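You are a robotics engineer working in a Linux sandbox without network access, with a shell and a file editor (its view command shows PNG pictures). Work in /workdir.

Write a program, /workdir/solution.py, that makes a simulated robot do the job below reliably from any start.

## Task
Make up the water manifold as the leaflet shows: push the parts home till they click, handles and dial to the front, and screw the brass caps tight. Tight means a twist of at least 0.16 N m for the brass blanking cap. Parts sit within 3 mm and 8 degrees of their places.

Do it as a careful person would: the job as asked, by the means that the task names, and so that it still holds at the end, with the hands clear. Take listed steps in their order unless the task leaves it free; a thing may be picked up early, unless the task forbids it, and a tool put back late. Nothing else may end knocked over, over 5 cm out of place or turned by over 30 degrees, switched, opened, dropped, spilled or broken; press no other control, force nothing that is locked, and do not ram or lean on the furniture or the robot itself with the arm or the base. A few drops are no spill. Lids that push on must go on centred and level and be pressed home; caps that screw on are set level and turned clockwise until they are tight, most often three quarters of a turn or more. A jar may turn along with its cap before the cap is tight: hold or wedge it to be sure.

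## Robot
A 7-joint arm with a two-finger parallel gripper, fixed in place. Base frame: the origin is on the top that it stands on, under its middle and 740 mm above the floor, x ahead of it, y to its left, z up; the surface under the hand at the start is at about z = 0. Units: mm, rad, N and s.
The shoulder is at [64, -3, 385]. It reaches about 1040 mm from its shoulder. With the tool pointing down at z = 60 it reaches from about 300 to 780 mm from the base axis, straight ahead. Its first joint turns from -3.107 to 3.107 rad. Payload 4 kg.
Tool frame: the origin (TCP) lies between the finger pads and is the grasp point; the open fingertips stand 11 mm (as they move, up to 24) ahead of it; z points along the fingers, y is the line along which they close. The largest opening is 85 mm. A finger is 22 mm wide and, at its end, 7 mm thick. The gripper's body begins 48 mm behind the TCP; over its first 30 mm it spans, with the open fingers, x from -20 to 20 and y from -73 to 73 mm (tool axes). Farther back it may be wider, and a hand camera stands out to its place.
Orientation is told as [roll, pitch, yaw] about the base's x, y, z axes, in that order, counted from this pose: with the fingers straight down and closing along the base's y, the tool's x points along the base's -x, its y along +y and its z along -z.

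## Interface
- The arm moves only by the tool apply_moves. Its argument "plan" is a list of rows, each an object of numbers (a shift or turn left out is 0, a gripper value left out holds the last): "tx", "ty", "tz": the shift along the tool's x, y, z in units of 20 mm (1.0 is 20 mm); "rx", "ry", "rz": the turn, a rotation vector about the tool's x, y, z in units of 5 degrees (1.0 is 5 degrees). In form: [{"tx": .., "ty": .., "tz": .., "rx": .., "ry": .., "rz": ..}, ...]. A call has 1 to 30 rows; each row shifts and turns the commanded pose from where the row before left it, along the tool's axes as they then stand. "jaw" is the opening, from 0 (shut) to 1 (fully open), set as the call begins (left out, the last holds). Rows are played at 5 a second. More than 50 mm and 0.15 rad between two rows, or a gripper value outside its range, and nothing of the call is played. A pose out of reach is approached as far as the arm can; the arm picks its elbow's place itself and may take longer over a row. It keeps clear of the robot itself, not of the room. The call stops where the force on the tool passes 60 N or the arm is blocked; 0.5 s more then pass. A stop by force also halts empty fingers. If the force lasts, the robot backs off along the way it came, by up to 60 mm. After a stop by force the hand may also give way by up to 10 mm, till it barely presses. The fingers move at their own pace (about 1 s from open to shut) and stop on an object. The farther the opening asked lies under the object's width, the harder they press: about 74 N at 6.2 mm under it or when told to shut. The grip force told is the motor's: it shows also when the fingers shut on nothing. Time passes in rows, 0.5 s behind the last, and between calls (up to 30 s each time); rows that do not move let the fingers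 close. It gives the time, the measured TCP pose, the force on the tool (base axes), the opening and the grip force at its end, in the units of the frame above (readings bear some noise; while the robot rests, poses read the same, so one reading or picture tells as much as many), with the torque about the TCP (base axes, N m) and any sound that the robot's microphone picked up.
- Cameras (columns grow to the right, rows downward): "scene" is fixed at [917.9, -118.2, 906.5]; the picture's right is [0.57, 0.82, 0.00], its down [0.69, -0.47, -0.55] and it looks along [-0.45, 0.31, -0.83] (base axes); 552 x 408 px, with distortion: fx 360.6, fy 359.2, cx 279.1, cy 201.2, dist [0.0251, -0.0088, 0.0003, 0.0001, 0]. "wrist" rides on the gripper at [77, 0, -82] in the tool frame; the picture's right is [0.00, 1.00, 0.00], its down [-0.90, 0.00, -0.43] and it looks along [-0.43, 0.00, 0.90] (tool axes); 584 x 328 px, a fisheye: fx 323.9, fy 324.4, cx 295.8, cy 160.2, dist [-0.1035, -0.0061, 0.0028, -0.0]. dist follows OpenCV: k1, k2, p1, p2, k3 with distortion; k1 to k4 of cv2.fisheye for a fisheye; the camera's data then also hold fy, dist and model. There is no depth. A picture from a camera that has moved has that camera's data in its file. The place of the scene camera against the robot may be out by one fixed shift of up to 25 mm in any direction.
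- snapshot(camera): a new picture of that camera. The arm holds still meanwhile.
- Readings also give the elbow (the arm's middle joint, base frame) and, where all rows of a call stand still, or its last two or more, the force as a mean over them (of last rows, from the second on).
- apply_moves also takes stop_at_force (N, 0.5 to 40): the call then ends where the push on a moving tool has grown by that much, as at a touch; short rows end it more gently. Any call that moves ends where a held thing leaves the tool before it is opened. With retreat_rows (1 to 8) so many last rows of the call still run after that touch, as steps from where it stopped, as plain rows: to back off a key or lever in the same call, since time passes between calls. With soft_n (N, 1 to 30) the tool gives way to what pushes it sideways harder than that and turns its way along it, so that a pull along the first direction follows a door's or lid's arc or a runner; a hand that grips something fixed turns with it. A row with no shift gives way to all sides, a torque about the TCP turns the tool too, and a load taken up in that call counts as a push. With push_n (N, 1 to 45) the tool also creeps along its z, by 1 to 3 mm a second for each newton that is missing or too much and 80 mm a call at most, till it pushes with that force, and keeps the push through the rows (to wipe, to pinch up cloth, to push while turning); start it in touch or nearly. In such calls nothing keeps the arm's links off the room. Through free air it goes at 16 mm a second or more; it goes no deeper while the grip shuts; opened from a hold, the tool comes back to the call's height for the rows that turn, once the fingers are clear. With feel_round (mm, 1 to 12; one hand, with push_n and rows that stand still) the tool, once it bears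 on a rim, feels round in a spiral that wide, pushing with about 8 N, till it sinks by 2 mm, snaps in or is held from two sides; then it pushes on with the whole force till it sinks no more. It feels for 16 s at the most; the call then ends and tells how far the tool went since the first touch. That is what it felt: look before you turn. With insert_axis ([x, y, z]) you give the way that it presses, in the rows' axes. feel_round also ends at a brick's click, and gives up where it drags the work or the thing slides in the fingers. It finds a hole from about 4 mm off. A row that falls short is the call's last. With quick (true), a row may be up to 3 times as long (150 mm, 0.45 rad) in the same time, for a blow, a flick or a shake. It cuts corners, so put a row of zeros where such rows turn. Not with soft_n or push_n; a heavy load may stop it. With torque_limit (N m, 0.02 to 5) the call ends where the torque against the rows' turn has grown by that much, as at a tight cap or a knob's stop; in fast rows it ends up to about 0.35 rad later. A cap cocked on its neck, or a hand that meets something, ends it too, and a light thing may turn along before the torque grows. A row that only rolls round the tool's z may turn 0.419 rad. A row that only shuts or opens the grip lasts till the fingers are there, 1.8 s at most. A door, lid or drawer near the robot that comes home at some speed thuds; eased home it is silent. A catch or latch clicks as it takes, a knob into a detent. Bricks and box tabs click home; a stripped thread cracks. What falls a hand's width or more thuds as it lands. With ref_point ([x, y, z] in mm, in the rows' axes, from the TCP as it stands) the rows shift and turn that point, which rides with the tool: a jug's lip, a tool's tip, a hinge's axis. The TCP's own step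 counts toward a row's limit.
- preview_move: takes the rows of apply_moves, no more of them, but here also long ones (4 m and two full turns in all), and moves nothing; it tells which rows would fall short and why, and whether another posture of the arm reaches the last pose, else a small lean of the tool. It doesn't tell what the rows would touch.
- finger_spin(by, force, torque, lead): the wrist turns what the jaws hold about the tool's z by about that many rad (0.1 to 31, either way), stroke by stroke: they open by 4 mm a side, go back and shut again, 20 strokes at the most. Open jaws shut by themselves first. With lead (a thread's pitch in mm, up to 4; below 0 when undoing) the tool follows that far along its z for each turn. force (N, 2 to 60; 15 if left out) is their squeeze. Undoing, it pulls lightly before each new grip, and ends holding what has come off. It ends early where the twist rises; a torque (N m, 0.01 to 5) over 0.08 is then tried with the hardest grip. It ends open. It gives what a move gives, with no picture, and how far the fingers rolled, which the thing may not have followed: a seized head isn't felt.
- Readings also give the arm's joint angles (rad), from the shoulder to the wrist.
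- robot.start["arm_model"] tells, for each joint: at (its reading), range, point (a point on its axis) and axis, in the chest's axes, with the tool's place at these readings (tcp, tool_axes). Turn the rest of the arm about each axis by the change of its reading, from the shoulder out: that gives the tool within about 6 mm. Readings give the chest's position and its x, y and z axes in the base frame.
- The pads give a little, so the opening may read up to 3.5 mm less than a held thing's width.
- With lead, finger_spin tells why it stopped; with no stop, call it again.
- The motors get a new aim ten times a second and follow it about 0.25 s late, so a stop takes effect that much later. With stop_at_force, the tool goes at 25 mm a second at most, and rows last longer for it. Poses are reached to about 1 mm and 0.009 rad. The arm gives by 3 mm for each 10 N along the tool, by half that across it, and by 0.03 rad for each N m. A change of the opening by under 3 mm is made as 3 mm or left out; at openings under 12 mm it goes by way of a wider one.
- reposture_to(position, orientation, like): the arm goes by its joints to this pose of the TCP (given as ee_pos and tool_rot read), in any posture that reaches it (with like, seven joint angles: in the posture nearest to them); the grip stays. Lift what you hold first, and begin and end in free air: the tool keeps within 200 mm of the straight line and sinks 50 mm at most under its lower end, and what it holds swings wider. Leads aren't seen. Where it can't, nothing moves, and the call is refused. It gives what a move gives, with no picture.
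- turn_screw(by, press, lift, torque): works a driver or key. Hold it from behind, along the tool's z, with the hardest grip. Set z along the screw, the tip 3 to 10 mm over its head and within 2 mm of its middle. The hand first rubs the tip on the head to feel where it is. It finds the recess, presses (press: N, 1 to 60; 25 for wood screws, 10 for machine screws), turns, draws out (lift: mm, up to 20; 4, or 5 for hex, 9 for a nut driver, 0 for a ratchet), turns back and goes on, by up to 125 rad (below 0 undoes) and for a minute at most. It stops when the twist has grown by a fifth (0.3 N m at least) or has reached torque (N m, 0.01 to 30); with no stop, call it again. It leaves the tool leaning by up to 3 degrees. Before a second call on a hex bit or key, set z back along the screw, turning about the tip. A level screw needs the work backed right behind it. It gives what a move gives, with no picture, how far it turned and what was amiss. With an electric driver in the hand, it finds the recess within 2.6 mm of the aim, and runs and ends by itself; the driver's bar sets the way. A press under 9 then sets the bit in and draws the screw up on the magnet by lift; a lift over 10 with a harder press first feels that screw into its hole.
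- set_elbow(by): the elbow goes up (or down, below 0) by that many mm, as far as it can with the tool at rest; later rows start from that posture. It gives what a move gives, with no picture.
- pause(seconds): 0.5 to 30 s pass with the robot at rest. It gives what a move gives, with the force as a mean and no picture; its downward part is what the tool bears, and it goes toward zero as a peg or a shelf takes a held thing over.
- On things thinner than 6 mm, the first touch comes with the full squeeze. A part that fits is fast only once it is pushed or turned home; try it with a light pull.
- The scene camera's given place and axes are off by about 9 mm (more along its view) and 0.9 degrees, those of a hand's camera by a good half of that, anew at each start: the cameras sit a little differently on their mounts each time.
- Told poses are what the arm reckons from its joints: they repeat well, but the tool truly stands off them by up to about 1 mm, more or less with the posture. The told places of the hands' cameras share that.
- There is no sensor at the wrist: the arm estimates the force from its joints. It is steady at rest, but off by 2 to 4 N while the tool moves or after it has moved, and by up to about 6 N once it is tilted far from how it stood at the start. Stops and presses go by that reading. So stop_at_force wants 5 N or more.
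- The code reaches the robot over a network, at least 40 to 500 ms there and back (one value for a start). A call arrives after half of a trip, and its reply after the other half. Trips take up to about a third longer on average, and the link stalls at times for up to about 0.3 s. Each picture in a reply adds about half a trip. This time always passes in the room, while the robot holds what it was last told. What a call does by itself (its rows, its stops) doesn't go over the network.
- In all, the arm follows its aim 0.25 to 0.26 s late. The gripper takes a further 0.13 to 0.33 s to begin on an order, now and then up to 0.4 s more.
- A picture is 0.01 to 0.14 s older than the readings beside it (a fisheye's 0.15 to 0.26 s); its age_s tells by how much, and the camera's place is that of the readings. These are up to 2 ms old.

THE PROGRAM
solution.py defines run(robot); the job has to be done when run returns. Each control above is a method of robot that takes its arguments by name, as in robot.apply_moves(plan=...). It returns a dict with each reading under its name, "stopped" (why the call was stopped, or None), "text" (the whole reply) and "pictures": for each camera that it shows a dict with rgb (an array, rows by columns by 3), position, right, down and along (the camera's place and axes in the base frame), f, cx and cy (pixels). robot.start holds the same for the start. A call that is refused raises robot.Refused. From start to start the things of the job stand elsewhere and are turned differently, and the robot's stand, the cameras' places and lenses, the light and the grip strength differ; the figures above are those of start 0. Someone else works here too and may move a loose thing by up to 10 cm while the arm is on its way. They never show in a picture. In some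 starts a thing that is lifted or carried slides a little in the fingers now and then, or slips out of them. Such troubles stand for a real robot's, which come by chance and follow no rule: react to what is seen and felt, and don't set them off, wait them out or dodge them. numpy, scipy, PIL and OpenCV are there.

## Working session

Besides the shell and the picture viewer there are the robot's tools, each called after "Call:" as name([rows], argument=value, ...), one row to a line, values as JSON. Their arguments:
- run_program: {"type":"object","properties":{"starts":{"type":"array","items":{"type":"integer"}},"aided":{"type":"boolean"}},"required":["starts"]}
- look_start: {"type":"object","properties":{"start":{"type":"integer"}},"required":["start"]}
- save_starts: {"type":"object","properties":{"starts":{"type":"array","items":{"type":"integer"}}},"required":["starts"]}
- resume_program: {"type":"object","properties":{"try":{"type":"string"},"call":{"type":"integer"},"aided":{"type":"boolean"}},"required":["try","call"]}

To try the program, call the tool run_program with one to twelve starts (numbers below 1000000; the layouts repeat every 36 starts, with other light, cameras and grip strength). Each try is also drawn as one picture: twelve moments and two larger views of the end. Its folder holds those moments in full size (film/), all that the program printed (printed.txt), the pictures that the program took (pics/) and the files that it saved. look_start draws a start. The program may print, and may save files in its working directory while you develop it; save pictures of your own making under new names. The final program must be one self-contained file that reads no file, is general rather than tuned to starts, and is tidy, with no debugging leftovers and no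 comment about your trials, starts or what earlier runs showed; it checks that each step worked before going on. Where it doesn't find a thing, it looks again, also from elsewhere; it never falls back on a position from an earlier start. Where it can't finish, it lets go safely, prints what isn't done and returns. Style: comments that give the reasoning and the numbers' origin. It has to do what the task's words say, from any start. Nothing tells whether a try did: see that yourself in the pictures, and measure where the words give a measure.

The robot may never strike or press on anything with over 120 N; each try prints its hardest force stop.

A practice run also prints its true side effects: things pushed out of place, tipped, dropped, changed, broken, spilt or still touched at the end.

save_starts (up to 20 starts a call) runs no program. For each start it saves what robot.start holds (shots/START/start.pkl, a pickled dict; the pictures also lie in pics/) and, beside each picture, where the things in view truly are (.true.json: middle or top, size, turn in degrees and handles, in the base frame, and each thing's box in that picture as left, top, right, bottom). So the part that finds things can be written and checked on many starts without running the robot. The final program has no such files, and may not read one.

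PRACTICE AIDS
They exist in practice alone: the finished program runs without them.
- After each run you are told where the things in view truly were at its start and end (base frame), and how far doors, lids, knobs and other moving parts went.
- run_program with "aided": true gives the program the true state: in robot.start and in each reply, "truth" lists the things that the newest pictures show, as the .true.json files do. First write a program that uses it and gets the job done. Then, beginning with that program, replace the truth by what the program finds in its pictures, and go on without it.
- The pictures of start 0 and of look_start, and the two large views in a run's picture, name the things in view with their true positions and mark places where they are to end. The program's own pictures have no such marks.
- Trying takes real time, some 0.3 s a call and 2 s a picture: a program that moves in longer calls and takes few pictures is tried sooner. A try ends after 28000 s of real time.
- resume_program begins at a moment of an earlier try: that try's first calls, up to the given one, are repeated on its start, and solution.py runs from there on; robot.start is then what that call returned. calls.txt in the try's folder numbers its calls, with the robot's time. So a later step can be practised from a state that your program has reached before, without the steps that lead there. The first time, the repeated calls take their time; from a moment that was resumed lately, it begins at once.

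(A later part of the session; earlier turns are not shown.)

```bash
cd /workdir && cat src/s3_vis.py
```

```text
# ---------------------------------------------------------------------------- pictures

# How each colour looks beside the bench's wood, which takes out exposure and colour cast.  A row
# is a share, then mean and spread of three log ratios: brightness, red to green, blue to green.
# The figures are the clusters that the things' pixels form in light, in shade and in glare.
COLOURS = {
    "bench": [(0.60, 0.0, 0.12, 0.0, 0.018, 0.0, 0.026), (0.20, -0.3, 0.3, 0.02, 0.022, -0.02, 0.035),
              (0.17, 0.13, 0.12, -0.04, 0.022, 0.06, 0.032), (0.02, -1.0, 0.5, 0.0, 0.05, 0.0, 0.07)],
    "white": [(0.8, 0.42, 0.18, -0.17, 0.03, 0.24, 0.036), (0.2, -0.1, 0.28, -0.11, 0.05, 0.16, 0.06)],
    "dial": [(1.0, 0.2, 0.3, -0.17, 0.03, 0.24, 0.04)],
    "dark": [(0.8, -0.55, 0.42, -0.17, 0.032, 0.25, 0.038), (0.2, -1.4, 0.35, -0.05, 0.07, 0.08, 0.1)],
    "brass": [(0.5, -0.4, 0.4, 0.03, 0.055, -0.41, 0.09), (0.45, -0.9, 0.35, 0.17, 0.07, -0.68, 0.17),
              (0.05, 0.4, 0.15, -0.08, 0.06, -0.4, 0.12)],
    "polished": [(0.45, -0.4, 0.4, 0.03, 0.055, -0.41, 0.09), (0.35, -0.9, 0.35, 0.17, 0.07, -0.68, 0.17),
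                 (0.15, 0.55, 0.25, -0.13, 0.07, -0.2, 0.2), (0.05, 0.55, 0.15, -0.18, 0.04, 0.16, 0.12)],
    "copper": [(0.45, -0.8, 0.25, 0.53, 0.07, -0.52, 0.13), (0.4, -0.65, 0.35, 0.35, 0.1, -0.27, 0.12),
               (0.15, -2.1, 0.4, 0.66, 0.22, 0.0, 0.25)],
    "blue": [(0.6, -0.35, 0.3, -0.6, 0.12, 0.78, 0.09), (0.4, -0.3, 0.45, -0.36, 0.1, 0.6, 0.11)],
    "red": [(0.5, -0.85, 0.35, 0.9, 0.16, 0.07, 0.1), (0.5, -0.2, 0.3, 0.47, 0.22, 0.19, 0.06)],
    "green": [(0.65, -0.75, 0.35, -0.76, 0.15, -0.29, 0.1), (0.35, -0.2, 0.3, -0.5, 0.14, -0.05, 0.11)],
}
ANY_COLOUR = 0.06       # density of a colour that is none of these
# A colour only has to be likelier than the bench, since white in shade may look like dark in glare.
# But the gauge's dial has to be told from its back.
RIVALS = {"bench": [], "dial": ["bench", "dark"]}
# Pure white has no hue left; it comes from white things and from glare on brass.
BURNT_OUT = {"white": 0.9, "dial": 0.9, "polished": 0.7, "brass": 0.5, "bench": -0.5}
CLIPPED = 250           # a channel that reads more than this may truly be any brighter
TO_RATIOS = np.float32([[1 / 3, 1, 0], [1 / 3, -1, -1], [1 / 3, 0, 1]])


def log_colours(rgb):
    """Brightness and the two colour ratios; 8 counts are added to calm the noise in the dark."""
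    return np.log(rgb.astype(np.float32) + 8) @ TO_RATIOS


def colour_misfit(logs, clipped, colour):
    """How the pixels differ from a colour, once their clipped channels are raised to suit it."""
    misfit, some = logs - np.float32(colour), clipped.any(-1)
    excess, clipped = misfit[some] @ np.linalg.inv(TO_RATIOS), clipped[some]
    gain = np.where(clipped, -np.inf, excess).max(-1, keepdims=True)
    misfit[some] = np.where(clipped, np.maximum(excess, gain), excess) @ TO_RATIOS
    return misfit


def colour_evidence(rgb, wood):
    """For each colour an image that runs from -1 (surely not) to 1 (surely so)."""
    image = cv2.GaussianBlur(rgb.astype(np.float32), (0, 0), 0.6)
    logs, clipped = log_colours(image), image > CLIPPED
    # The exposure changes from picture to picture, so the wood's brightness is read from each.
    misfit = colour_misfit(logs, clipped, np.r_[0, wood])
    is_wood = (np.abs(misfit[..., 1:]).max(-1) < 0.06) & ~clipped.all(-1)
    level = np.median(misfit[is_wood, 0]) if is_wood.mean() > 0.05 else np.log(150)
    grain = (1.2 * np.exp(-logs[..., :1])) ** 2
    density = {}
    for colour, rows in COLOURS.items():
        density[colour] = 0
        for share, *figures in rows:
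            variance = np.float32(figures[1::2]) ** 2 + grain
            exponent = (colour_misfit(logs, clipped, np.r_[level, wood] + figures[0::2]) ** 2 / variance).sum(-1)
            density[colour] += share * np.exp(-exponent / 2) / np.sqrt((2 * np.pi) ** 3 * variance.prod(-1))
    evidence = {}
    for colour, own in density.items():
        other = ANY_COLOUR + sum(density[rival] for rival in RIVALS.get(colour, ["bench"]))
        evidence[colour] = ((own - other) / (own + other)).astype(np.float32)
        evidence[colour][clipped.all(-1)] = BURNT_OUT.get(colour, 0)
    return evidence


def edge_tensor(rgb):
    """Products of the colour gradients (xx, xy, yy) over the local brightness."""
    image = cv2.GaussianBlur(rgb.astype(np.float32), (0, 0), 0.7)
    light = cv2.GaussianBlur(image.mean(-1), (0, 0), 5)[..., None] + 25
    # Shadows and highlights change the brightness alone, so a change of hue counts for more.
    image = 2.5 * image - 1.9 * image.mean(-1, keepdims=True)
    gx, gy = (cv2.Scharr(image, -1, *order) / (32 * light) for order in ((1, 0), (0, 1)))
    return np.dstack([(gx * gx).sum(-1), (gx * gy).sum(-1), (gy * gy).sum(-1)])


def told_pose(picture):
    """The camera's pose as the robot tells it: x to the right, y down, z along the view."""
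    return frame(picture["position"], picture["along"], np.array(picture["right"], float))


class View:
    """A picture of the wrist camera.  The camera's mount is shared, so a calibration reaches all views."""

    def __init__(self, picture, camera, width):
        self.camera, self.told = camera, told_pose(picture)
        self.rgb = np.asarray(picture["rgb"])
        self.usable = camera.image_circle.copy()
        hand = hand_points(width)
        for side in (1, -1):
            finger = carry(np.linalg.inv(camera.in_tool @ camera.mount), hand[(hand[:, 2] > -60) & (side * hand[:, 1] > 0)])
            hull = cv2.convexHull(camera.pixels(finger).round().astype(np.int32))
            cv2.fillConvexPoly(self.usable, hull, 0)
            cv2.polylines(self.usable, [hull], True, 0, 21)

    def evidence(self):
        return {colour: image * self.usable for colour, image in colour_evidence(self.rgb, self.camera.wood).items()}

    def edges(self):
        return edge_tensor(self.rgb) * self.usable[..., None]

    @property
    def pose(self):
        return self.told @ self.camera.mount

    @property
    def eye(self):
        return self.pose[:3, 3]

    def project(self, points):
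        return self.camera.pixels(carry(np.linalg.inv(self.pose), points))

    def sample(self, image, points):
        """The image's values where the points show, and 0 outside of the picture."""
        pixels = self.project(points).astype(np.float32)
        table = np.resize(pixels, (pixels.size // 2048 + 1, 1024, 2))       # remap wants short rows
        values = cv2.remap(image, table, None, cv2.INTER_LINEAR).reshape(-1, *image.shape[2:])
        return values[:pixels.size // 2].reshape(pixels.shape[:-1] + image.shape[2:])

    def uncovered(self, thing, grow):
        """A mask of the pixels on which the thing does not show.  The board does not count: parts may lie on it."""
        rays = self.camera.rays[::2, ::2] @ self.pose[:3, :3].T
        thing = Thing(thing.name, [solid for solid in thing.solids if solid.colour != "plain"], thing.pose)
        free = np.isinf(thing.entry(self.eye, rays.reshape(-1, 3), grow))
        return cv2.resize(np.float32(free).reshape(rays.shape[:2]), self.usable.shape[::-1])

    def shows(self, points, hiders, rim=0):
        """Which points lie in the usable part of the picture, rim pixels from its edge, and are not hidden."""
        usable = cv2.erode(self.usable, np.ones((2 * rim + 1,) * 2, np.uint8), borderValue=0)
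        return (self.sample(usable, points) > 0.9) & in_sight(points, self.eye, hiders)


class Camera:
    """The wrist camera.  mount is its true pose relative to the told one, wood the bench's hue."""

    def __init__(self, arm):
        picture = arm.reading["pictures"]["wrist"]
        self.arm, self.mount, self.wood = arm, np.eye(4), None
        self.in_tool = np.linalg.inv(arm.measured) @ told_pose(picture)
        self.focus, self.centre = np.array([picture["f"], picture["fy"]]), np.array([picture["cx"], picture["cy"]])
        self.bend = np.r_[np.array(picture["dist"])[::-1], 1]
        offsets = (np.dstack(np.indices(np.shape(picture["rgb"])[:2])[::-1]) - self.centre + 1e-6) / self.focus
        radius, angles = np.linalg.norm(offsets, axis=-1), np.linspace(0, 1.35, 300)
        angle = np.interp(radius, angles * np.polyval(self.bend, angles ** 2), angles)
        self.rays = np.dstack([unit(offsets) * np.sin(angle)[..., None], np.cos(angle)])
        # The lens lights the picture up to 0.88 focal lengths from its middle.
        self.image_circle = (radius < 0.86).astype(np.float32)
        self.image_circle[[0, -1]] = 0

    def pixels(self, points):
        """Pixels of points in the camera's frame, by OpenCV's fisheye model."""
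        off_axis = np.hypot(points[..., 0], points[..., 1]) + 1e-9
        angle = np.minimum(np.arctan2(off_axis, points[..., 2]), 1.35)
        return points[..., :2] * (angle * np.polyval(self.bend, angle ** 2) / off_axis)[..., None] * self.focus + self.centre

    def shoot(self):
        # A picture is up to 0.26 s old, so the arm has to have stood still for that long.
        self.arm.call("pause", seconds=0.5)
        return View(self.arm.robot.snapshot(camera="wrist")["pictures"]["wrist"], self, self.arm.width)

    def learn_wood(self, views):
        """Of all that shows in pictures from above, the wood is the only large thing that is warm in hue."""
        logs = np.concatenate([log_colours(view.rgb[(view.usable > 0) & (view.rgb.max(-1) < CLIPPED)]) for view in views])
        hues = logs[logs[:, 0] > np.median(logs[:, 0]) - 0.2, 1:]
        warmth = hues[:, 0] - hues[:, 1]
        self.wood = np.median(hues[warmth > np.percentile(warmth, 70)], axis=0)
        for reach in (0.12, 0.08, 0.08):
            self.wood = np.median(hues[np.abs(hues - self.wood).max(-1) < reach], axis=0)

    def viewpoints(self, target, distance, sight, spin):
        """Tool poses that aim the camera at the target, the nearest to the wished sight and spin first."""
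        to_tool, options = np.linalg.inv(self.in_tool), []
        around = frame(target, sight, X + 0.01 * Y)
        for off, side in [(0, 0)] + list(itertools.product((15, 30, 45), range(0, 360, 45))):
            for roll in range(0, 360, 20):
                pose = around @ turn(Z * side * DEG) @ turn(X * off * DEG) @ turn(Z * (roll - side) * DEG)
                tool = pose @ shift(-Z * distance) @ to_tool
                cost = strain(tool) + 3 * off * DEG + 2 * max(0, lean_of(tool) - 30 * DEG)
                if cost < np.inf:
                    options.append((cost + 0.8 * abs(to_polar(tool)[5] - spin), tool))
        for _, tool in sorted(options, key=lambda option: option[0]):
            if (self.arm.clearance([tool], OPEN)[0] >= 20 and carry(tool, hand_points(OPEN))[:, 2].min() > 20
                    and in_sight(target[None], (tool @ self.in_tool)[:3, 3], self.arm.obstacles(), slack=50)[0]):
                yield tool

    def look(self, target, distance, sight=-Z, spin=None):
        """Takes a picture of the target from about this distance."""
        if spin is None:
            spin = np.clip(to_polar(self.arm.pose)[5], -1.5, 1.5)
        for tool in itertools.islice(self.viewpoints(np.array(target, float), distance, sight, spin), 0, 36, 3):
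            try:
                self.arm.go(tool, OPEN)
            except NoWay:
                continue
            return self.shoot()
        raise NoWay("no place from which to look")


# ---------------------------------------------------------------------------- matching models

def cast(thing, eye, step):
    """Points on the thing as an eye in its frame sees it, by colour; "bench" is a halo round it."""
    across = frame(thing.bounds.pose[:3, 3], thing.bounds.pose[:3, 3] - eye, X + 0.1 * Y + 0.01 * Z)
    corners = carry(np.linalg.inv(across) @ thing.bounds.pose, lattice(*zip(-thing.bounds.half, thing.bounds.half)))
    distance = np.linalg.norm(across[:3, 3] - eye)
    reach = np.abs(corners[:, :2] * distance / np.maximum(distance + corners[:, 2:], distance / 3)).max(0) + 12
    rays = unit(carry(across, lattice(*(np.arange(step / 2 - r, r, step) for r in reach), [0])) - eye)
    depths = np.array([solid.entry(eye, rays) for solid in thing.solids])
    depth, colours = depths.min(0), np.array([solid.colour or "" for solid in thing.solids])[depths.argmin(0)]
    inner, outer = (np.min([s.entry(eye, rays, grow) for s in thing.solids if s.colour in COLOURS], axis=0)
                    for grow in (3, 9))
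    halo = np.isinf(inner) & np.isfinite(outer)
    faces = {"bench": eye + rays[halo] * (outer[halo, None] + 9)}
    for colour in sorted(set(colours[np.isfinite(depth)]) & set(COLOURS)):
        hit = np.isfinite(depth) & (colours == colour)
        faces[colour] = eye + rays[hit] * depth[hit, None]
    return faces


class Sketch:
    """How a thing would show in a view: coloured points on its faces and points on its outline."""

    def __init__(self, thing, view, others):
        self.view, pose = view, thing.pose
        eye = carry(np.linalg.inv(pose), view.eye[None])[0]
        pixel = np.linalg.norm(thing.middle - view.eye) / view.camera.focus[0]
        step = max(pixel, np.sqrt(np.prod(np.sort(thing.bounds.half)[1:]) / 250))

        faces = cast(thing, eye, step)
        whole = sum(len(points) for colour, points in faces.items() if colour != "bench")
        self.faces = {colour: points[view.shows(carry(pose, points), others)] for colour, points in faces.items()}
        self.halo = self.faces.pop("bench")
        self.count = sum(map(len, self.faces.values()))
        self.share = self.count / max(whole, 1)
        self.area = self.count * (step / pixel) ** 2            # in pixels
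        points, tangents = map(np.concatenate, zip(*(s.outline(eye, 1.5 * step) for s in thing.solids if s.colour)))
        seen = view.shows(carry(pose, points), others + [thing]) & (thing.distance(points) > -0.1)
        self.outline = points[seen]
        along = view.project(carry(pose, self.outline + tangents[seen])) - view.project(carry(pose, self.outline))
        self.length = np.linalg.norm(along, axis=1) + 1e-9
        ny, nx = along.T / self.length * [[-1], [1]]
        self.across = np.c_[nx * nx, 2 * nx * ny, ny * ny]

    def colour_match(self, poses):
        """From -1 to 1: how well the picture's colours bear out the thing at each of the poses."""
        view = self.view
        total = sum(view.sample(view.evidence[c], carry(poses, p)).sum(-1) for c, p in self.faces.items())
        return total / max(self.count, 1)

    def verdict(self, pose):
        """The colour match, held down where one of the thing's main colours is lacking."""
        each = [self.view.sample(self.view.evidence[c], carry(pose, p)).mean()
                for c, p in self.faces.items() if len(p) > self.count / 8]
        return min(self.colour_match(pose), min(each) + 0.8)

    def halo_match(self, poses):
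        return self.view.sample(self.view.evidence["bench"], carry(poses, self.halo)).sum(-1) / max(len(self.halo), 1)

    def edge_match(self, poses):
        """From 0 to about 1: how well the picture's edges follow the outline."""
        tensor = self.view.sample(self.view.edges, carry(poses, self.outline))
        across = np.maximum((tensor * self.across).sum(-1), 0)
        strength = np.log1p(across / (0.002 + tensor[..., 0] + tensor[..., 2] - across).clip(0.002)) / 3
        return strength @ self.length / max(self.length.sum(), 1e-9)

    def match(self, poses):
        return self.colour_match(poses) + 0.3 * self.halo_match(poses) + self.edge_match(poses)


def refine(thing, views, others, reach, finest=0.15, slant=0):
    """Moves the thing to where it matches the views best, within reach (x, y, z, yaw), coarse to fine.

    The axis of a lying part may also rise or fall by up to slant.  Returns the colour match and the
    edge match there; a view counts by the area that it shows.
    """
    step = np.r_[reach, slant] / 2
    for level in itertools.count():
        if level in (0, 2):
            sketches = [s for s in (Sketch(thing, view, others) for view in views) if s.count > 8 and s.share > 0.25]
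            if not sketches:
                return -1, 0
            weights = np.array([s.area for s in sketches]) / sum(s.area for s in sketches)
        offsets = lattice(*(np.arange(-2, 3) * s if s else [0] for s in step))
        across = np.cross(Z, thing.pose[:3, 2])
        turns = {(yaw, rise): shift(thing.middle) @ turn(Z * yaw + across * rise) @ shift(-thing.middle) @ thing.pose
                 for yaw, rise in np.unique(offsets[:, 3:], axis=0)}
        poses = np.array([turns[yaw, rise] for yaw, rise in offsets[:, 3:]])
        poses[:, :3, 3] += offsets[:, :3]
        scores = weights @ [s.match(poses) for s in sketches]
        thing.pose = poses[np.argmax(scores - 1e-6 * np.abs(offsets).sum(1))]
        if step[:3].max() <= finest:
            return weights @ [(s.verdict(thing.pose), s.edge_match(thing.pose)) for s in sketches]
        step /= 2


class Chart:
    """Maps that pool several views, leaving out where known things show.

    They cover a level rectangle, given by two corners in the frame of a pose, with cells step apart.
    """

    def __init__(self, views, known, pose, corners, step):
        self.views, self.pose, self.step = views, pose, step
        self.axes = [np.arange(corners[0][i], corners[1][i], step) for i in (0, 1)]
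        self.masks, self.tables = [view.usable for view in views], {}
        for thing in known:
            self.cover(thing)

    def cover(self, thing):
        self.masks = [mask * view.uncovered(thing, 4) for mask, view in zip(self.masks, self.views)]

    def covers(self, point):
        local = carry(np.linalg.inv(self.pose), point[None])[0]
        return all(axis[0] < local[i] < axis[-1] for i, axis in enumerate(self.axes))

    def evidence(self, colour, height):
        """The map of a colour's evidence at a height; near and steep views count the most."""
        if height not in self.tables:
            grid = carry(self.pose, lattice(*self.axes, [height])).reshape(len(self.axes[0]), -1, 3)
            self.tables[height] = [(view.project(grid).astype(np.float32),
                                    np.float32(400 * view.eye[2] / np.linalg.norm(grid - view.eye, axis=-1) ** 2) ** 2)
                                   for view in self.views]
        total, weight = 0, 0.02
        for view, mask, (pixels, trust) in zip(self.views, self.masks, self.tables[height]):
            total += trust * cv2.remap(view.evidence[colour] * mask, pixels, None, cv2.INTER_LINEAR)
            weight += trust * cv2.remap(mask, pixels, None, cv2.INTER_LINEAR)
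        return total / weight

    def search(self, thing, rest):
        """Scores and poses of the three best matches of the thing in this way of resting."""
        faces = cast(thing, carry(np.linalg.inv(rest), 3000 * Z[None])[0], self.step / 2)
        # A colour counts by the root of its area, so that a small handle tells the valves apart.
        inside = sum(np.sqrt(len(points)) for colour, points in faces.items() if colour != "bench")
        # The thing is cut into level layers of one colour; each is slid over the map for its height.
        layers = []
        for colour, points in faces.items():
            points = carry(rest, points)
            levels = points[:, 2] // 40
            for level in set(levels):
                layer = points[levels == level]
                weight = 0.7 / len(points) if colour == "bench" else 1 / (inside * np.sqrt(len(points)))
                layers.append((weight * self.evidence(colour, round(layer[:, 2].mean() / 5) * 5), layer))
        reach = int(max(np.linalg.norm(layer[:, :2], axis=1).max() for _, layer in layers) / self.step) + 1
        cells = (np.arange(-reach, reach + 2) - 0.5) * self.step
        yaws, scores = spaced(0, 2 * np.pi, 2 / reach)[1:], []
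        for yaw in yaws:
            kernels = [np.histogram2d(*carry(turn(Z * yaw), layer)[:, :2].T, cells)[0] for _, layer in layers]
            scores.append(sum(cv2.filter2D(image, -1, kernel, borderType=cv2.BORDER_CONSTANT)
                              for (image, _), kernel in zip(layers, kernels)))
        best, found = np.max(scores, axis=0), []
        for _ in range(3):
            i, j = np.unravel_index(best.argmax(), best.shape)
            yaw = yaws[np.argmax([image[i, j] for image in scores])]
            found.append((best[i, j], self.pose @ on_bench(self.axes[0][i], self.axes[1][j], yaw) @ rest))
            cv2.circle(best, (int(j), int(i)), reach // 2, -9, -1)
        return found


def calibrate(camera, board, close, far):
    """Finds the camera's mount and the manifold's pose from where the ports' mouths show in the views.

    Close views that differ by the tool's spin tell the mount's side shift, the ports' known
    spacing tells its depth, and the far views its tilt.  Returns the misfit in pixels.
    """
    mouths = np.array([(x, 0, PORT_MOUTH) for x in PORTS], float)
    for views, reach in ((close, (24, 24, 24, 0.06)), (close + far, (4, 4, 0, 0.02))):
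        sightings = []
        for view in views:
            seen = Thing("manifold", board.solids, board.pose)
            refine(seen, [view], [], reach, finest=1)
            for mouth in mouths:
                one = Thing("port", port(mouth[0]), seen.pose)
                _, edge = refine(one, [view], [], (2, 2, 0, 0), finest=0.1)
                if edge > 0.3 and view.shows(carry(one.pose, mouth[None]), [], rim=15)[0]:
                    sightings.append((view, mouth, view.project(carry(one.pose, mouth[None]))[0]))

        def misfits(values):
            camera.mount = shift(values[:3]) @ turn(values[3:6] / 1000)
            board.pose = on_bench(values[6], values[7], values[8] / 1000)
            errors = [view.project(carry(board.pose, mouth[None]))[0] - pixel for view, mouth, pixel in sightings]
            # The mount is off by some 6 mm and 8 mrad; that weak prior steadies the solution.
            return np.r_[np.ravel(errors), values[:6] / (20, 20, 30, 15, 15, 15)]

        if len(sightings) < 8:
            return np.inf
        guess = np.r_[np.zeros(6), board.pose[:2, 3], 1000 * yaw_of(board.pose)]
        errors = misfits(least_squares(misfits, guess, loss="soft_l1", f_scale=0.7).x)[:-6]
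    return np.sqrt(np.mean(errors ** 2))
```

```bash
cd /workdir && cat src/s3b_scene.py; tail -30 solution.py
```

```text
# ---------------------------------------------------------------------------- finding things

# Least matches with which a thing counts as seen.  Things that are really there score about twice
# as much; paint spots, shadows and the bench's edge may match in colour, but not in their edges.
LEAST_SCORE, LEAST_COLOUR, LEAST_EDGE = 0.5, 0.25, 0.36
CLOSE = 220             # distance for a close look, at which a pixel is 0.7 mm


class Scene:
    """Where the things are, as far as the pictures have shown."""

    def __init__(self, robot, parts):
        self.parts = parts
        self.manifold, self.rack, self.walls, self.leaflet = manifold(), rack(), walls(), leaflet()
        self.fixtures = [stand(), self.manifold, self.rack, self.leaflet]
        self.arm = Arm(robot, self.obstacles)
        self.camera = Camera(self.arm)
        self.mirages = []           # (part, place) where a far look showed what a close one did not

    def known(self, but=None):
        return [t for t in self.fixtures + self.parts if t.pose is not None and t is not but]

    def missing(self):
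        return [part for part in self.parts if part.pose is None]

    def obstacles(self):
        if self.leaflet.pose is None:
            return self.known() + [floor_space(290)] + [self.walls] * (self.walls.pose is not None)
        return self.known() + [self.walls] + [floor_space(100)] * bool(self.missing() and self.arm.load is None)

    def on_manifold(self, point):
        return carry(self.manifold.pose, np.array([point], float))[0]

    def proposals(self, thing, chart):
        """Poses worth trying for a thing, each with a bias for the likelier ones."""
        rests = list(thing.rests.values()) if isinstance(thing, Part) else [np.eye(4)]
        found = [(score, 0.15 * (rest is rests[0]), pose) for rest in rests for score, pose in chart.search(thing, rest)]
        found.sort(key=lambda item: -item[0] - item[1])
        found = [item[1:] for item in found[:4] if item[0] > max(LEAST_SCORE, found[0][0] - 0.35)]
        if isinstance(thing, Part):
            # What has come to lie on the board lies higher by the board's thickness.
            for i, (bias, pose) in enumerate(found):
                x, y, _ = (np.linalg.inv(self.manifold.pose) @ pose @ thing.bounds.pose)[:3, 3]
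                found[i] = bias, shift(BOARD[2] * Z * (abs(x) < BOARD[0] and abs(y) < BOARD[1])) @ pose
        if thing.kind == "gauge":
            found += [(0, pose @ turn(Z * np.pi)) for _, pose in found]
        if thing.kind == "pipe":
            # From above a standing pipe is too small for the chart, but it can only stand in a hole.
            found += [(0, shift(hole)) for hole in carry(self.manifold.pose, np.array(RACK_HOLES)) if chart.covers(hole)]
        if thing.pose is not None:
            found.append((0.25, thing.pose))
        return found

    def identify(self, thing, chart):
        """Gives the thing the pose that the chart's views bear out best, or None.  Tells whether it has one."""
        results, others = [], self.known(but=thing)
        for bias, thing.pose in self.proposals(thing, chart):
            taken = gaps([t for t in others if isinstance(t, Part)], thing.middle[None], 5)[0] < 3
            if taken or any(t is thing and np.linalg.norm(place - thing.middle) < 30 for t, place in self.mirages):
                continue
            views = [view for view in chart.views if view.shows(thing.middle[None], others)[0]] or chart.views
            views = sorted(views, key=lambda view: np.linalg.norm(view.eye - thing.middle))[:3]
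            reach = 2 * chart.step
            colour, edge = refine(thing, views, others, (reach, reach, 0, 0.15), finest=reach / 20)
            if colour > LEAST_COLOUR and edge > LEAST_EDGE:
                results.append((colour + edge + bias, thing.pose))
        thing.pose = max(results, key=lambda result: result[0])[1] if results else None
        return thing.pose is not None

    def survey(self):
        """Finds everything, from high above at first, and calibrates the camera on the way."""
        views = self.find_manifold()
        self.find_leaflet(views)
        for _ in range(2):
            close = []
            for spin in (0, -1.7, 1.7):
                upright = from_polar(to_polar(self.manifold.pose @ DOWN)[0], 400, 0, 0, 0, spin)
                close.append(self.camera.look(self.on_manifold(PORT_MOUTH * Z), 240, (upright @ self.camera.in_tool)[:3, 2], spin))
            if calibrate(self.camera, self.manifold, close, views) < 0.7:
                break
        else:
            raise Trouble("the ports do not show where they should, so the camera is not calibrated")
        self.rack.pose = self.walls.pose = self.manifold.pose
        refine(self.leaflet, views + close, self.known(but=self.leaflet), (24, 24, 0, 0.08), finest=1)
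        # Only a slanting look tells the long pipes from the short ones.
        views.append(self.look_aslant(self.rack.middle + 40 * Z, 300, self.manifold.pose[:3, 1]))
        self.find_parts(views + close)

    def look_aslant(self, target, distance, line):
        """Looks down at 27 degrees from the upright, along a level line, from the side away from the robot."""
        return self.camera.look(target, distance, unit(-Z - 0.5 * line * np.sign(line @ (target - SHOULDER))))

    def find_manifold(self):
        views = []
        # The walls are not known yet, but there is room straight ahead and where the arm stands now.
        for bearing in to_polar(self.arm.pose)[0] * np.array([0, 0.5, 1]):
            # Upright, the camera looks back at the near half of the bench; leaning, at the far half.
            for reach, lean in ((400, 0), (330, -28 * DEG)):
                self.arm.go(from_polar(bearing, reach, 420, 0, lean, 0), OPEN)
                views.append(self.camera.shoot())
            self.camera.learn_wood(views)
            if self.identify(self.manifold, Chart(views, self.known(), np.eye(4), ((-100, -750), (950, 750)), 8)):
                break
        else:
            raise Trouble("the manifold is not to be seen")
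        # Only the small blue inlet tells its two ends apart, which wants a nearer look.
        views.append(self.camera.look(self.on_manifold(PORT_MOUTH * Z), 400))
        results = []
        for self.manifold.pose in (self.manifold.pose, self.manifold.pose @ turn(Z * np.pi)):
            results.append((refine(self.manifold, views, [], (16, 16, 0, 0.05), finest=1)[0], self.manifold.pose))
        self.manifold.pose = self.rack.pose = self.walls.pose = max(results, key=lambda result: result[0])[1]
        return views

    def find_leaflet(self, views):
        """The leaflet stands behind the manifold.  It is the only tall thing, and it is easily pushed over."""
        for x in (0, -250, 250):
            try:
                views.append(self.camera.look(self.on_manifold((x, 230, 90)), 520))
            except NoWay:
                continue
            if self.identify(self.leaflet, Chart(views, self.known(), self.manifold.pose, ((-600, -100), (600, 600)), 12)):
                return
        raise Trouble("the leaflet is not to be seen")

    def find_parts(self, views, near=None):
        """Takes pictures of the bench, beginning near a point, until no part is missing."""
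        near = self.manifold.middle if near is None else near
        self.spot_parts(views)
        for distance in (480, 300):
            cells = carry(self.manifold.pose, lattice(*(np.arange(a, b, 30) for a, b in list(zip(*BENCH))[:2]), [22]))
            behind_card = ~in_sight(cells, self.leaflet.middle + 900 * Z, [self.leaflet])
            cells = cells[(gaps(self.known(), cells, 9) > 8) & ~behind_card]
            while self.missing():
                for view in views:
                    range_, drop = np.linalg.norm(cells - view.eye, axis=1), view.eye[2] - 22
                    seen = view.shows(cells, self.known(), rim=20) & (range_ < 1.4 * distance) & (range_ < 1.4 * drop)
                    cells = cells[~seen]
                if not len(cells):
                    break
                around = np.linalg.norm(cells[:, None] - cells, axis=-1) < distance / 3
                best = np.argmax(around.sum(1) ** 0.5 - np.linalg.norm(cells - near, axis=1) / 40)
                target, cells = cells[around[best]].mean(0), cells[np.linalg.norm(cells - cells[best], axis=1) > 65]
                try:
                    views = [self.camera.look(target, distance)]
                except NoWay:
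                    continue
                self.spot_parts(views)
        if self.missing():
            raise Trouble("not to be seen: " + ", ".join(part.name for part in self.missing()))

    def spot_parts(self, views):
        if not views:
            return
        chart = Chart(views, self.known(), self.manifold.pose, BENCH, 3.5)
        # A part that would also fit a piece of another one is sought after that one.
        order = ("valve", "coupler", "gauge", "cap", "pipe")
        for part in sorted(self.missing(), key=lambda part: (order.index(part.kind), -part.length)):
            if self.identify(part, chart):
                chart.cover(part)

    def bears_out(self, part, view):
        """False where the view shows the part's place well, and the part is not there."""
        seen = Thing(part.name, part.solids, part.pose)
        others = self.known(but=part)
        if Sketch(seen, view, others).share < 0.6:
            return True
        return refine(seen, [view], others, (5, 5, 0, 0), finest=1.5)[0] > 0.1

    def inspect(self, part):
        """Measures a loose part from close above.  Parts that have left their places are found anew."""
        self.mirages = []
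        for _ in range(4):
            if self.missing():
                self.find_parts([], self.arm.pose[:3, 3])
            middle = part.middle
            if part.kind == "pipe" and is_upright(part.pose):
                views = [self.look_aslant(middle, CLOSE, self.manifold.pose[:3, 1])]
            else:
                views = [self.camera.look(middle, CLOSE)]
            if part.kind == "cap":
                views.append(self.look_aslant(middle, CLOSE, unit(np.cross(Z, middle - SHOULDER))))
            for other in self.parts:
                if (other is not part and not other.seated and np.linalg.norm(other.middle - middle) < 170
                        and not self.bears_out(other, views[0])):
                    other.pose = None
            chart = Chart(views, self.known(but=part), shift(middle * [1, 1, 0]), ((-90, -90), (90, 90)), 3)
            if not self.identify(part, chart):
                self.mirages.append((part, middle))
            elif not self.missing() and np.linalg.norm(part.middle - middle) < 40:
                if self.leans(part) or (part.kind == "gauge" and abs(part.pose[2, 0]) < 0.5):
                    self.measure_from_sides(part, views)
                if part.kind == "cap":
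                    self.tell_cap_end(part, views)
                return
            self.find_parts(views, middle)
        raise Trouble(f"a close look does not bear out the {part.name}")

    def leans(self, part):
        """Whether a part touches something else, and so may not rest as it would on the bare bench."""
        in_rack = part.kind == "pipe" and is_upright(part.pose)
        return not in_rack and gaps(self.known(but=part), carry(part.pose, part.skin), 3).min() < 1.5

    def side_looks(self, part, line):
        """Close views of a part from both ends of a level line; each is only taken when it is asked for."""
        for side in (-0.8, 0.8):
            with contextlib.suppress(NoWay):
                yield self.camera.look(part.middle, CLOSE, unit(side * unit(line * [1, 1, 0]) - Z))

    def measure_from_sides(self, part, views):
        """Finds what does not show from above: the height and slant of a leaning part, and the dial's side."""
        upright, others, results = is_upright(part.pose), self.known(but=part), []
        views = views + list(self.side_looks(part, part.pose[:3, 0] if upright else np.cross(Z, part.pose[:3, 2])))
        searches = [(0, (4, 4, 4, 0.08)), (18, (12, 12, 20, 0.16))] if self.leans(part) else [(0, (4, 4, 0, 0.08))]
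        poses = [part.pose] + [part.pose @ turn(Z * np.pi)] * (part.kind == "gauge")
        for pose, (rise, reach) in itertools.product(poses, searches):
            part.pose = shift(Z * rise) @ pose
            match = refine(part, views, others, reach, finest=0.3, slant=0 if upright else reach[2] / 40)
            results.append((sum(match), part.pose))
        part.pose = max(results, key=lambda result: result[0])[1]
        print("  sides", part.name, [(float(round(r, 2)), (q - poses[0])[:3, 3].round(1).tolist(), float(q[2, 2].round(2))) for r, q in results], part.middle.round(1))

    def tell_cap_end(self, cap, views):
        """A cap has the same outline either way round, but its top is smooth and its mouth is not.

        Seen aslant, a smooth fit leaves under 3 % of the brightness on the top and over 7 % in the mouth.
        """
        disc = lattice(*[spaced(-11, 11, 1)] * 2, [0])
        disc = disc[np.linalg.norm(disc, axis=1) < 11]
        x, y, _ = disc.T
        smooth, upright, doubt = np.c_[x ** 0, x, y, x * x, x * y, y * y], is_upright(cap.pose), 0
        for view in itertools.chain(views, self.side_looks(cap, cap.pose[:3, 0 if upright else 2])):
            for end, outwards in ((0, -1), (cap.length, 1)):
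                points = carry(cap.pose, disc + Z * end)
                facing = outwards * cap.pose[:3, 2] @ unit(view.eye - cap.middle)
                if 0.45 < facing < 0.94 and view.shows(points, self.known(but=cap)).all():
                    light = view.sample(cv2.GaussianBlur(log_colours(view.rgb)[..., 0], (0, 0), 0.7), points)
                    rough = np.std(light - smooth @ np.linalg.lstsq(smooth, light, rcond=None)[0])
                    print(f"  cap end {upright} {end} facing {facing:.2f} rough {rough:.3f}")
                    doubt += outwards * np.log(max(rough, 0.02) / 0.045)
            if upright and abs(doubt) > 0.6:
                break
        if doubt > 0:
            cap.pose = cap.pose @ upside_down(cap.length)

    def looks_at_seat(self, part, from_above):
        """Sets of views of a seated part; each is only taken when it is asked for."""
        for slants in [(0,)] * from_above + [(-0.6, 0.6), (-0.9, 0, 0.9)]:
            yield [self.camera.look(part.middle, CLOSE, unit(s * self.manifold.pose[:3, 1] - Z)) for s in slants]

    def measure_depth(self, cap):
        """How far a seated cap has gone down its thread.  One that is not there counts as lost."""
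        for views in self.looks_at_seat(cap, from_above=False):
            cap.pose = shift(-Z * CAP_TRAVEL / 2) @ cap.seat
            colour, edge = refine(cap, views, self.known(but=cap), (3, 3, 10, 0))
            print(f"  cap at {(cap.pose - cap.seat)[:3, 3].round(1)} colour {colour:.2f} edge {edge:.2f}")
            if colour > LEAST_COLOUR and edge > LEAST_EDGE:
                cap.pose[:2, 3] = cap.seat[:2, 3]
                return cap.seat[2, 3] - cap.pose[2, 3]
        cap.pose, cap.seated = None, False
        raise Trouble("the cap does not show on its valve")

    def measure_front(self, part):
        """How far a seated valve or gauge is turned from the front.  One that is not there counts as lost."""
        # From straight above a valve's lever shows best, unless a cap hides it; the gauge's faces do not show.
        capped = any(other.base is part and other.seated for other in self.parts)
        for views in self.looks_at_seat(part, from_above=part.kind == "valve" and not capped):
            mark, body = Thing("mark", part.solids[-2:]), Thing("body", part.solids[:-2], part.seat)
            others, results = self.known(but=part) + [body], []
            for angle in range(0, 360, 12):
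                mark.pose = part.seat @ turn(Z * angle * DEG)
                sketches = [Sketch(mark, view, others) for view in views]
                results.append((sum(s.colour_match(mark.pose) + s.edge_match(mark.pose) for s in sketches), mark.pose))
            mark.pose = max(results, key=lambda result: result[0])[1]
            colour, edge = refine(mark, views, others, (4, 4, 0, 0.3), finest=0.05)
            angle = difference(part.seat, mark.pose)[1][2]
            print(f"  front {part.name}: {angle / DEG:.1f} colour {colour:.2f} edge {edge:.2f}")
            if colour > LEAST_COLOUR and edge > LEAST_EDGE:
                part.pose = part.seat @ turn(Z * angle)
                return angle
        part.pose, part.seated = None, False
        raise Trouble(f"the {part.name} does not show on its seat")
    try:
        job.run(); print('DONE t=%.0f cpu=%.0f pics=%d'%(rb.last['t'],time.process_time(),len(rb.shots)))
    except Trouble:
        print('not done:',', '.join(p.name for p in job.parts if p not in job.done))
    except Exception:
        _print(traceback.format_exc()[-900:])
    finally:
        pickle.dump(dict(shots=rb.shots,poses=poses,mount=job.camera.mount,in_tool=job.camera.in_tool,wood=job.camera.wood,start={k:v for k,v in rb.start.items() if k!='pictures'}),open('data.pkl','wb'))


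# ---- dev only: lets go of parts on purpose, to practise finding them again
_carry=Job.carry_to; _rng=[None]
def _dropping(self,placed):
    part,hold=self.held; arm=self.arm
    if _rng[0] is None: _rng[0]=np.random.default_rng(int(abs(self.camera.mount[0,3])*1e6))
    rng=_rng[0]
    if not getattr(part,'dropped',0) and rng.uniform()<0.6:
        part.dropped=1
        top,swings,_=arm.plan(arm.pose,arm.angles,shift(Z*ABOVE)@hold.tool_for(placed),arm.width,arm.load)
        if top[2,3]>arm.pose[2,3]+1: arm.move(top)
        k=rng.integers(len(swings))
        for pose,q in swings[:k]: arm.swing(pose,q)
        q=arm.angles+rng.uniform(0.1,0.9)*(swings[k][1]-arm.angles)
        arm.swing(arm.joints.forward(q)[0],q)
        arm.grip(min(arm.width+25,OPEN))
        raise Trouble('DROPPED %s at %s'%(part.name,arm.pose[:3,3].round()))
    return _carry(self,placed)
Job.carry_to=_dropping
def _noscrew(self,cap): self.scene.measure_depth(cap)
Job.screw=_noscrew
```

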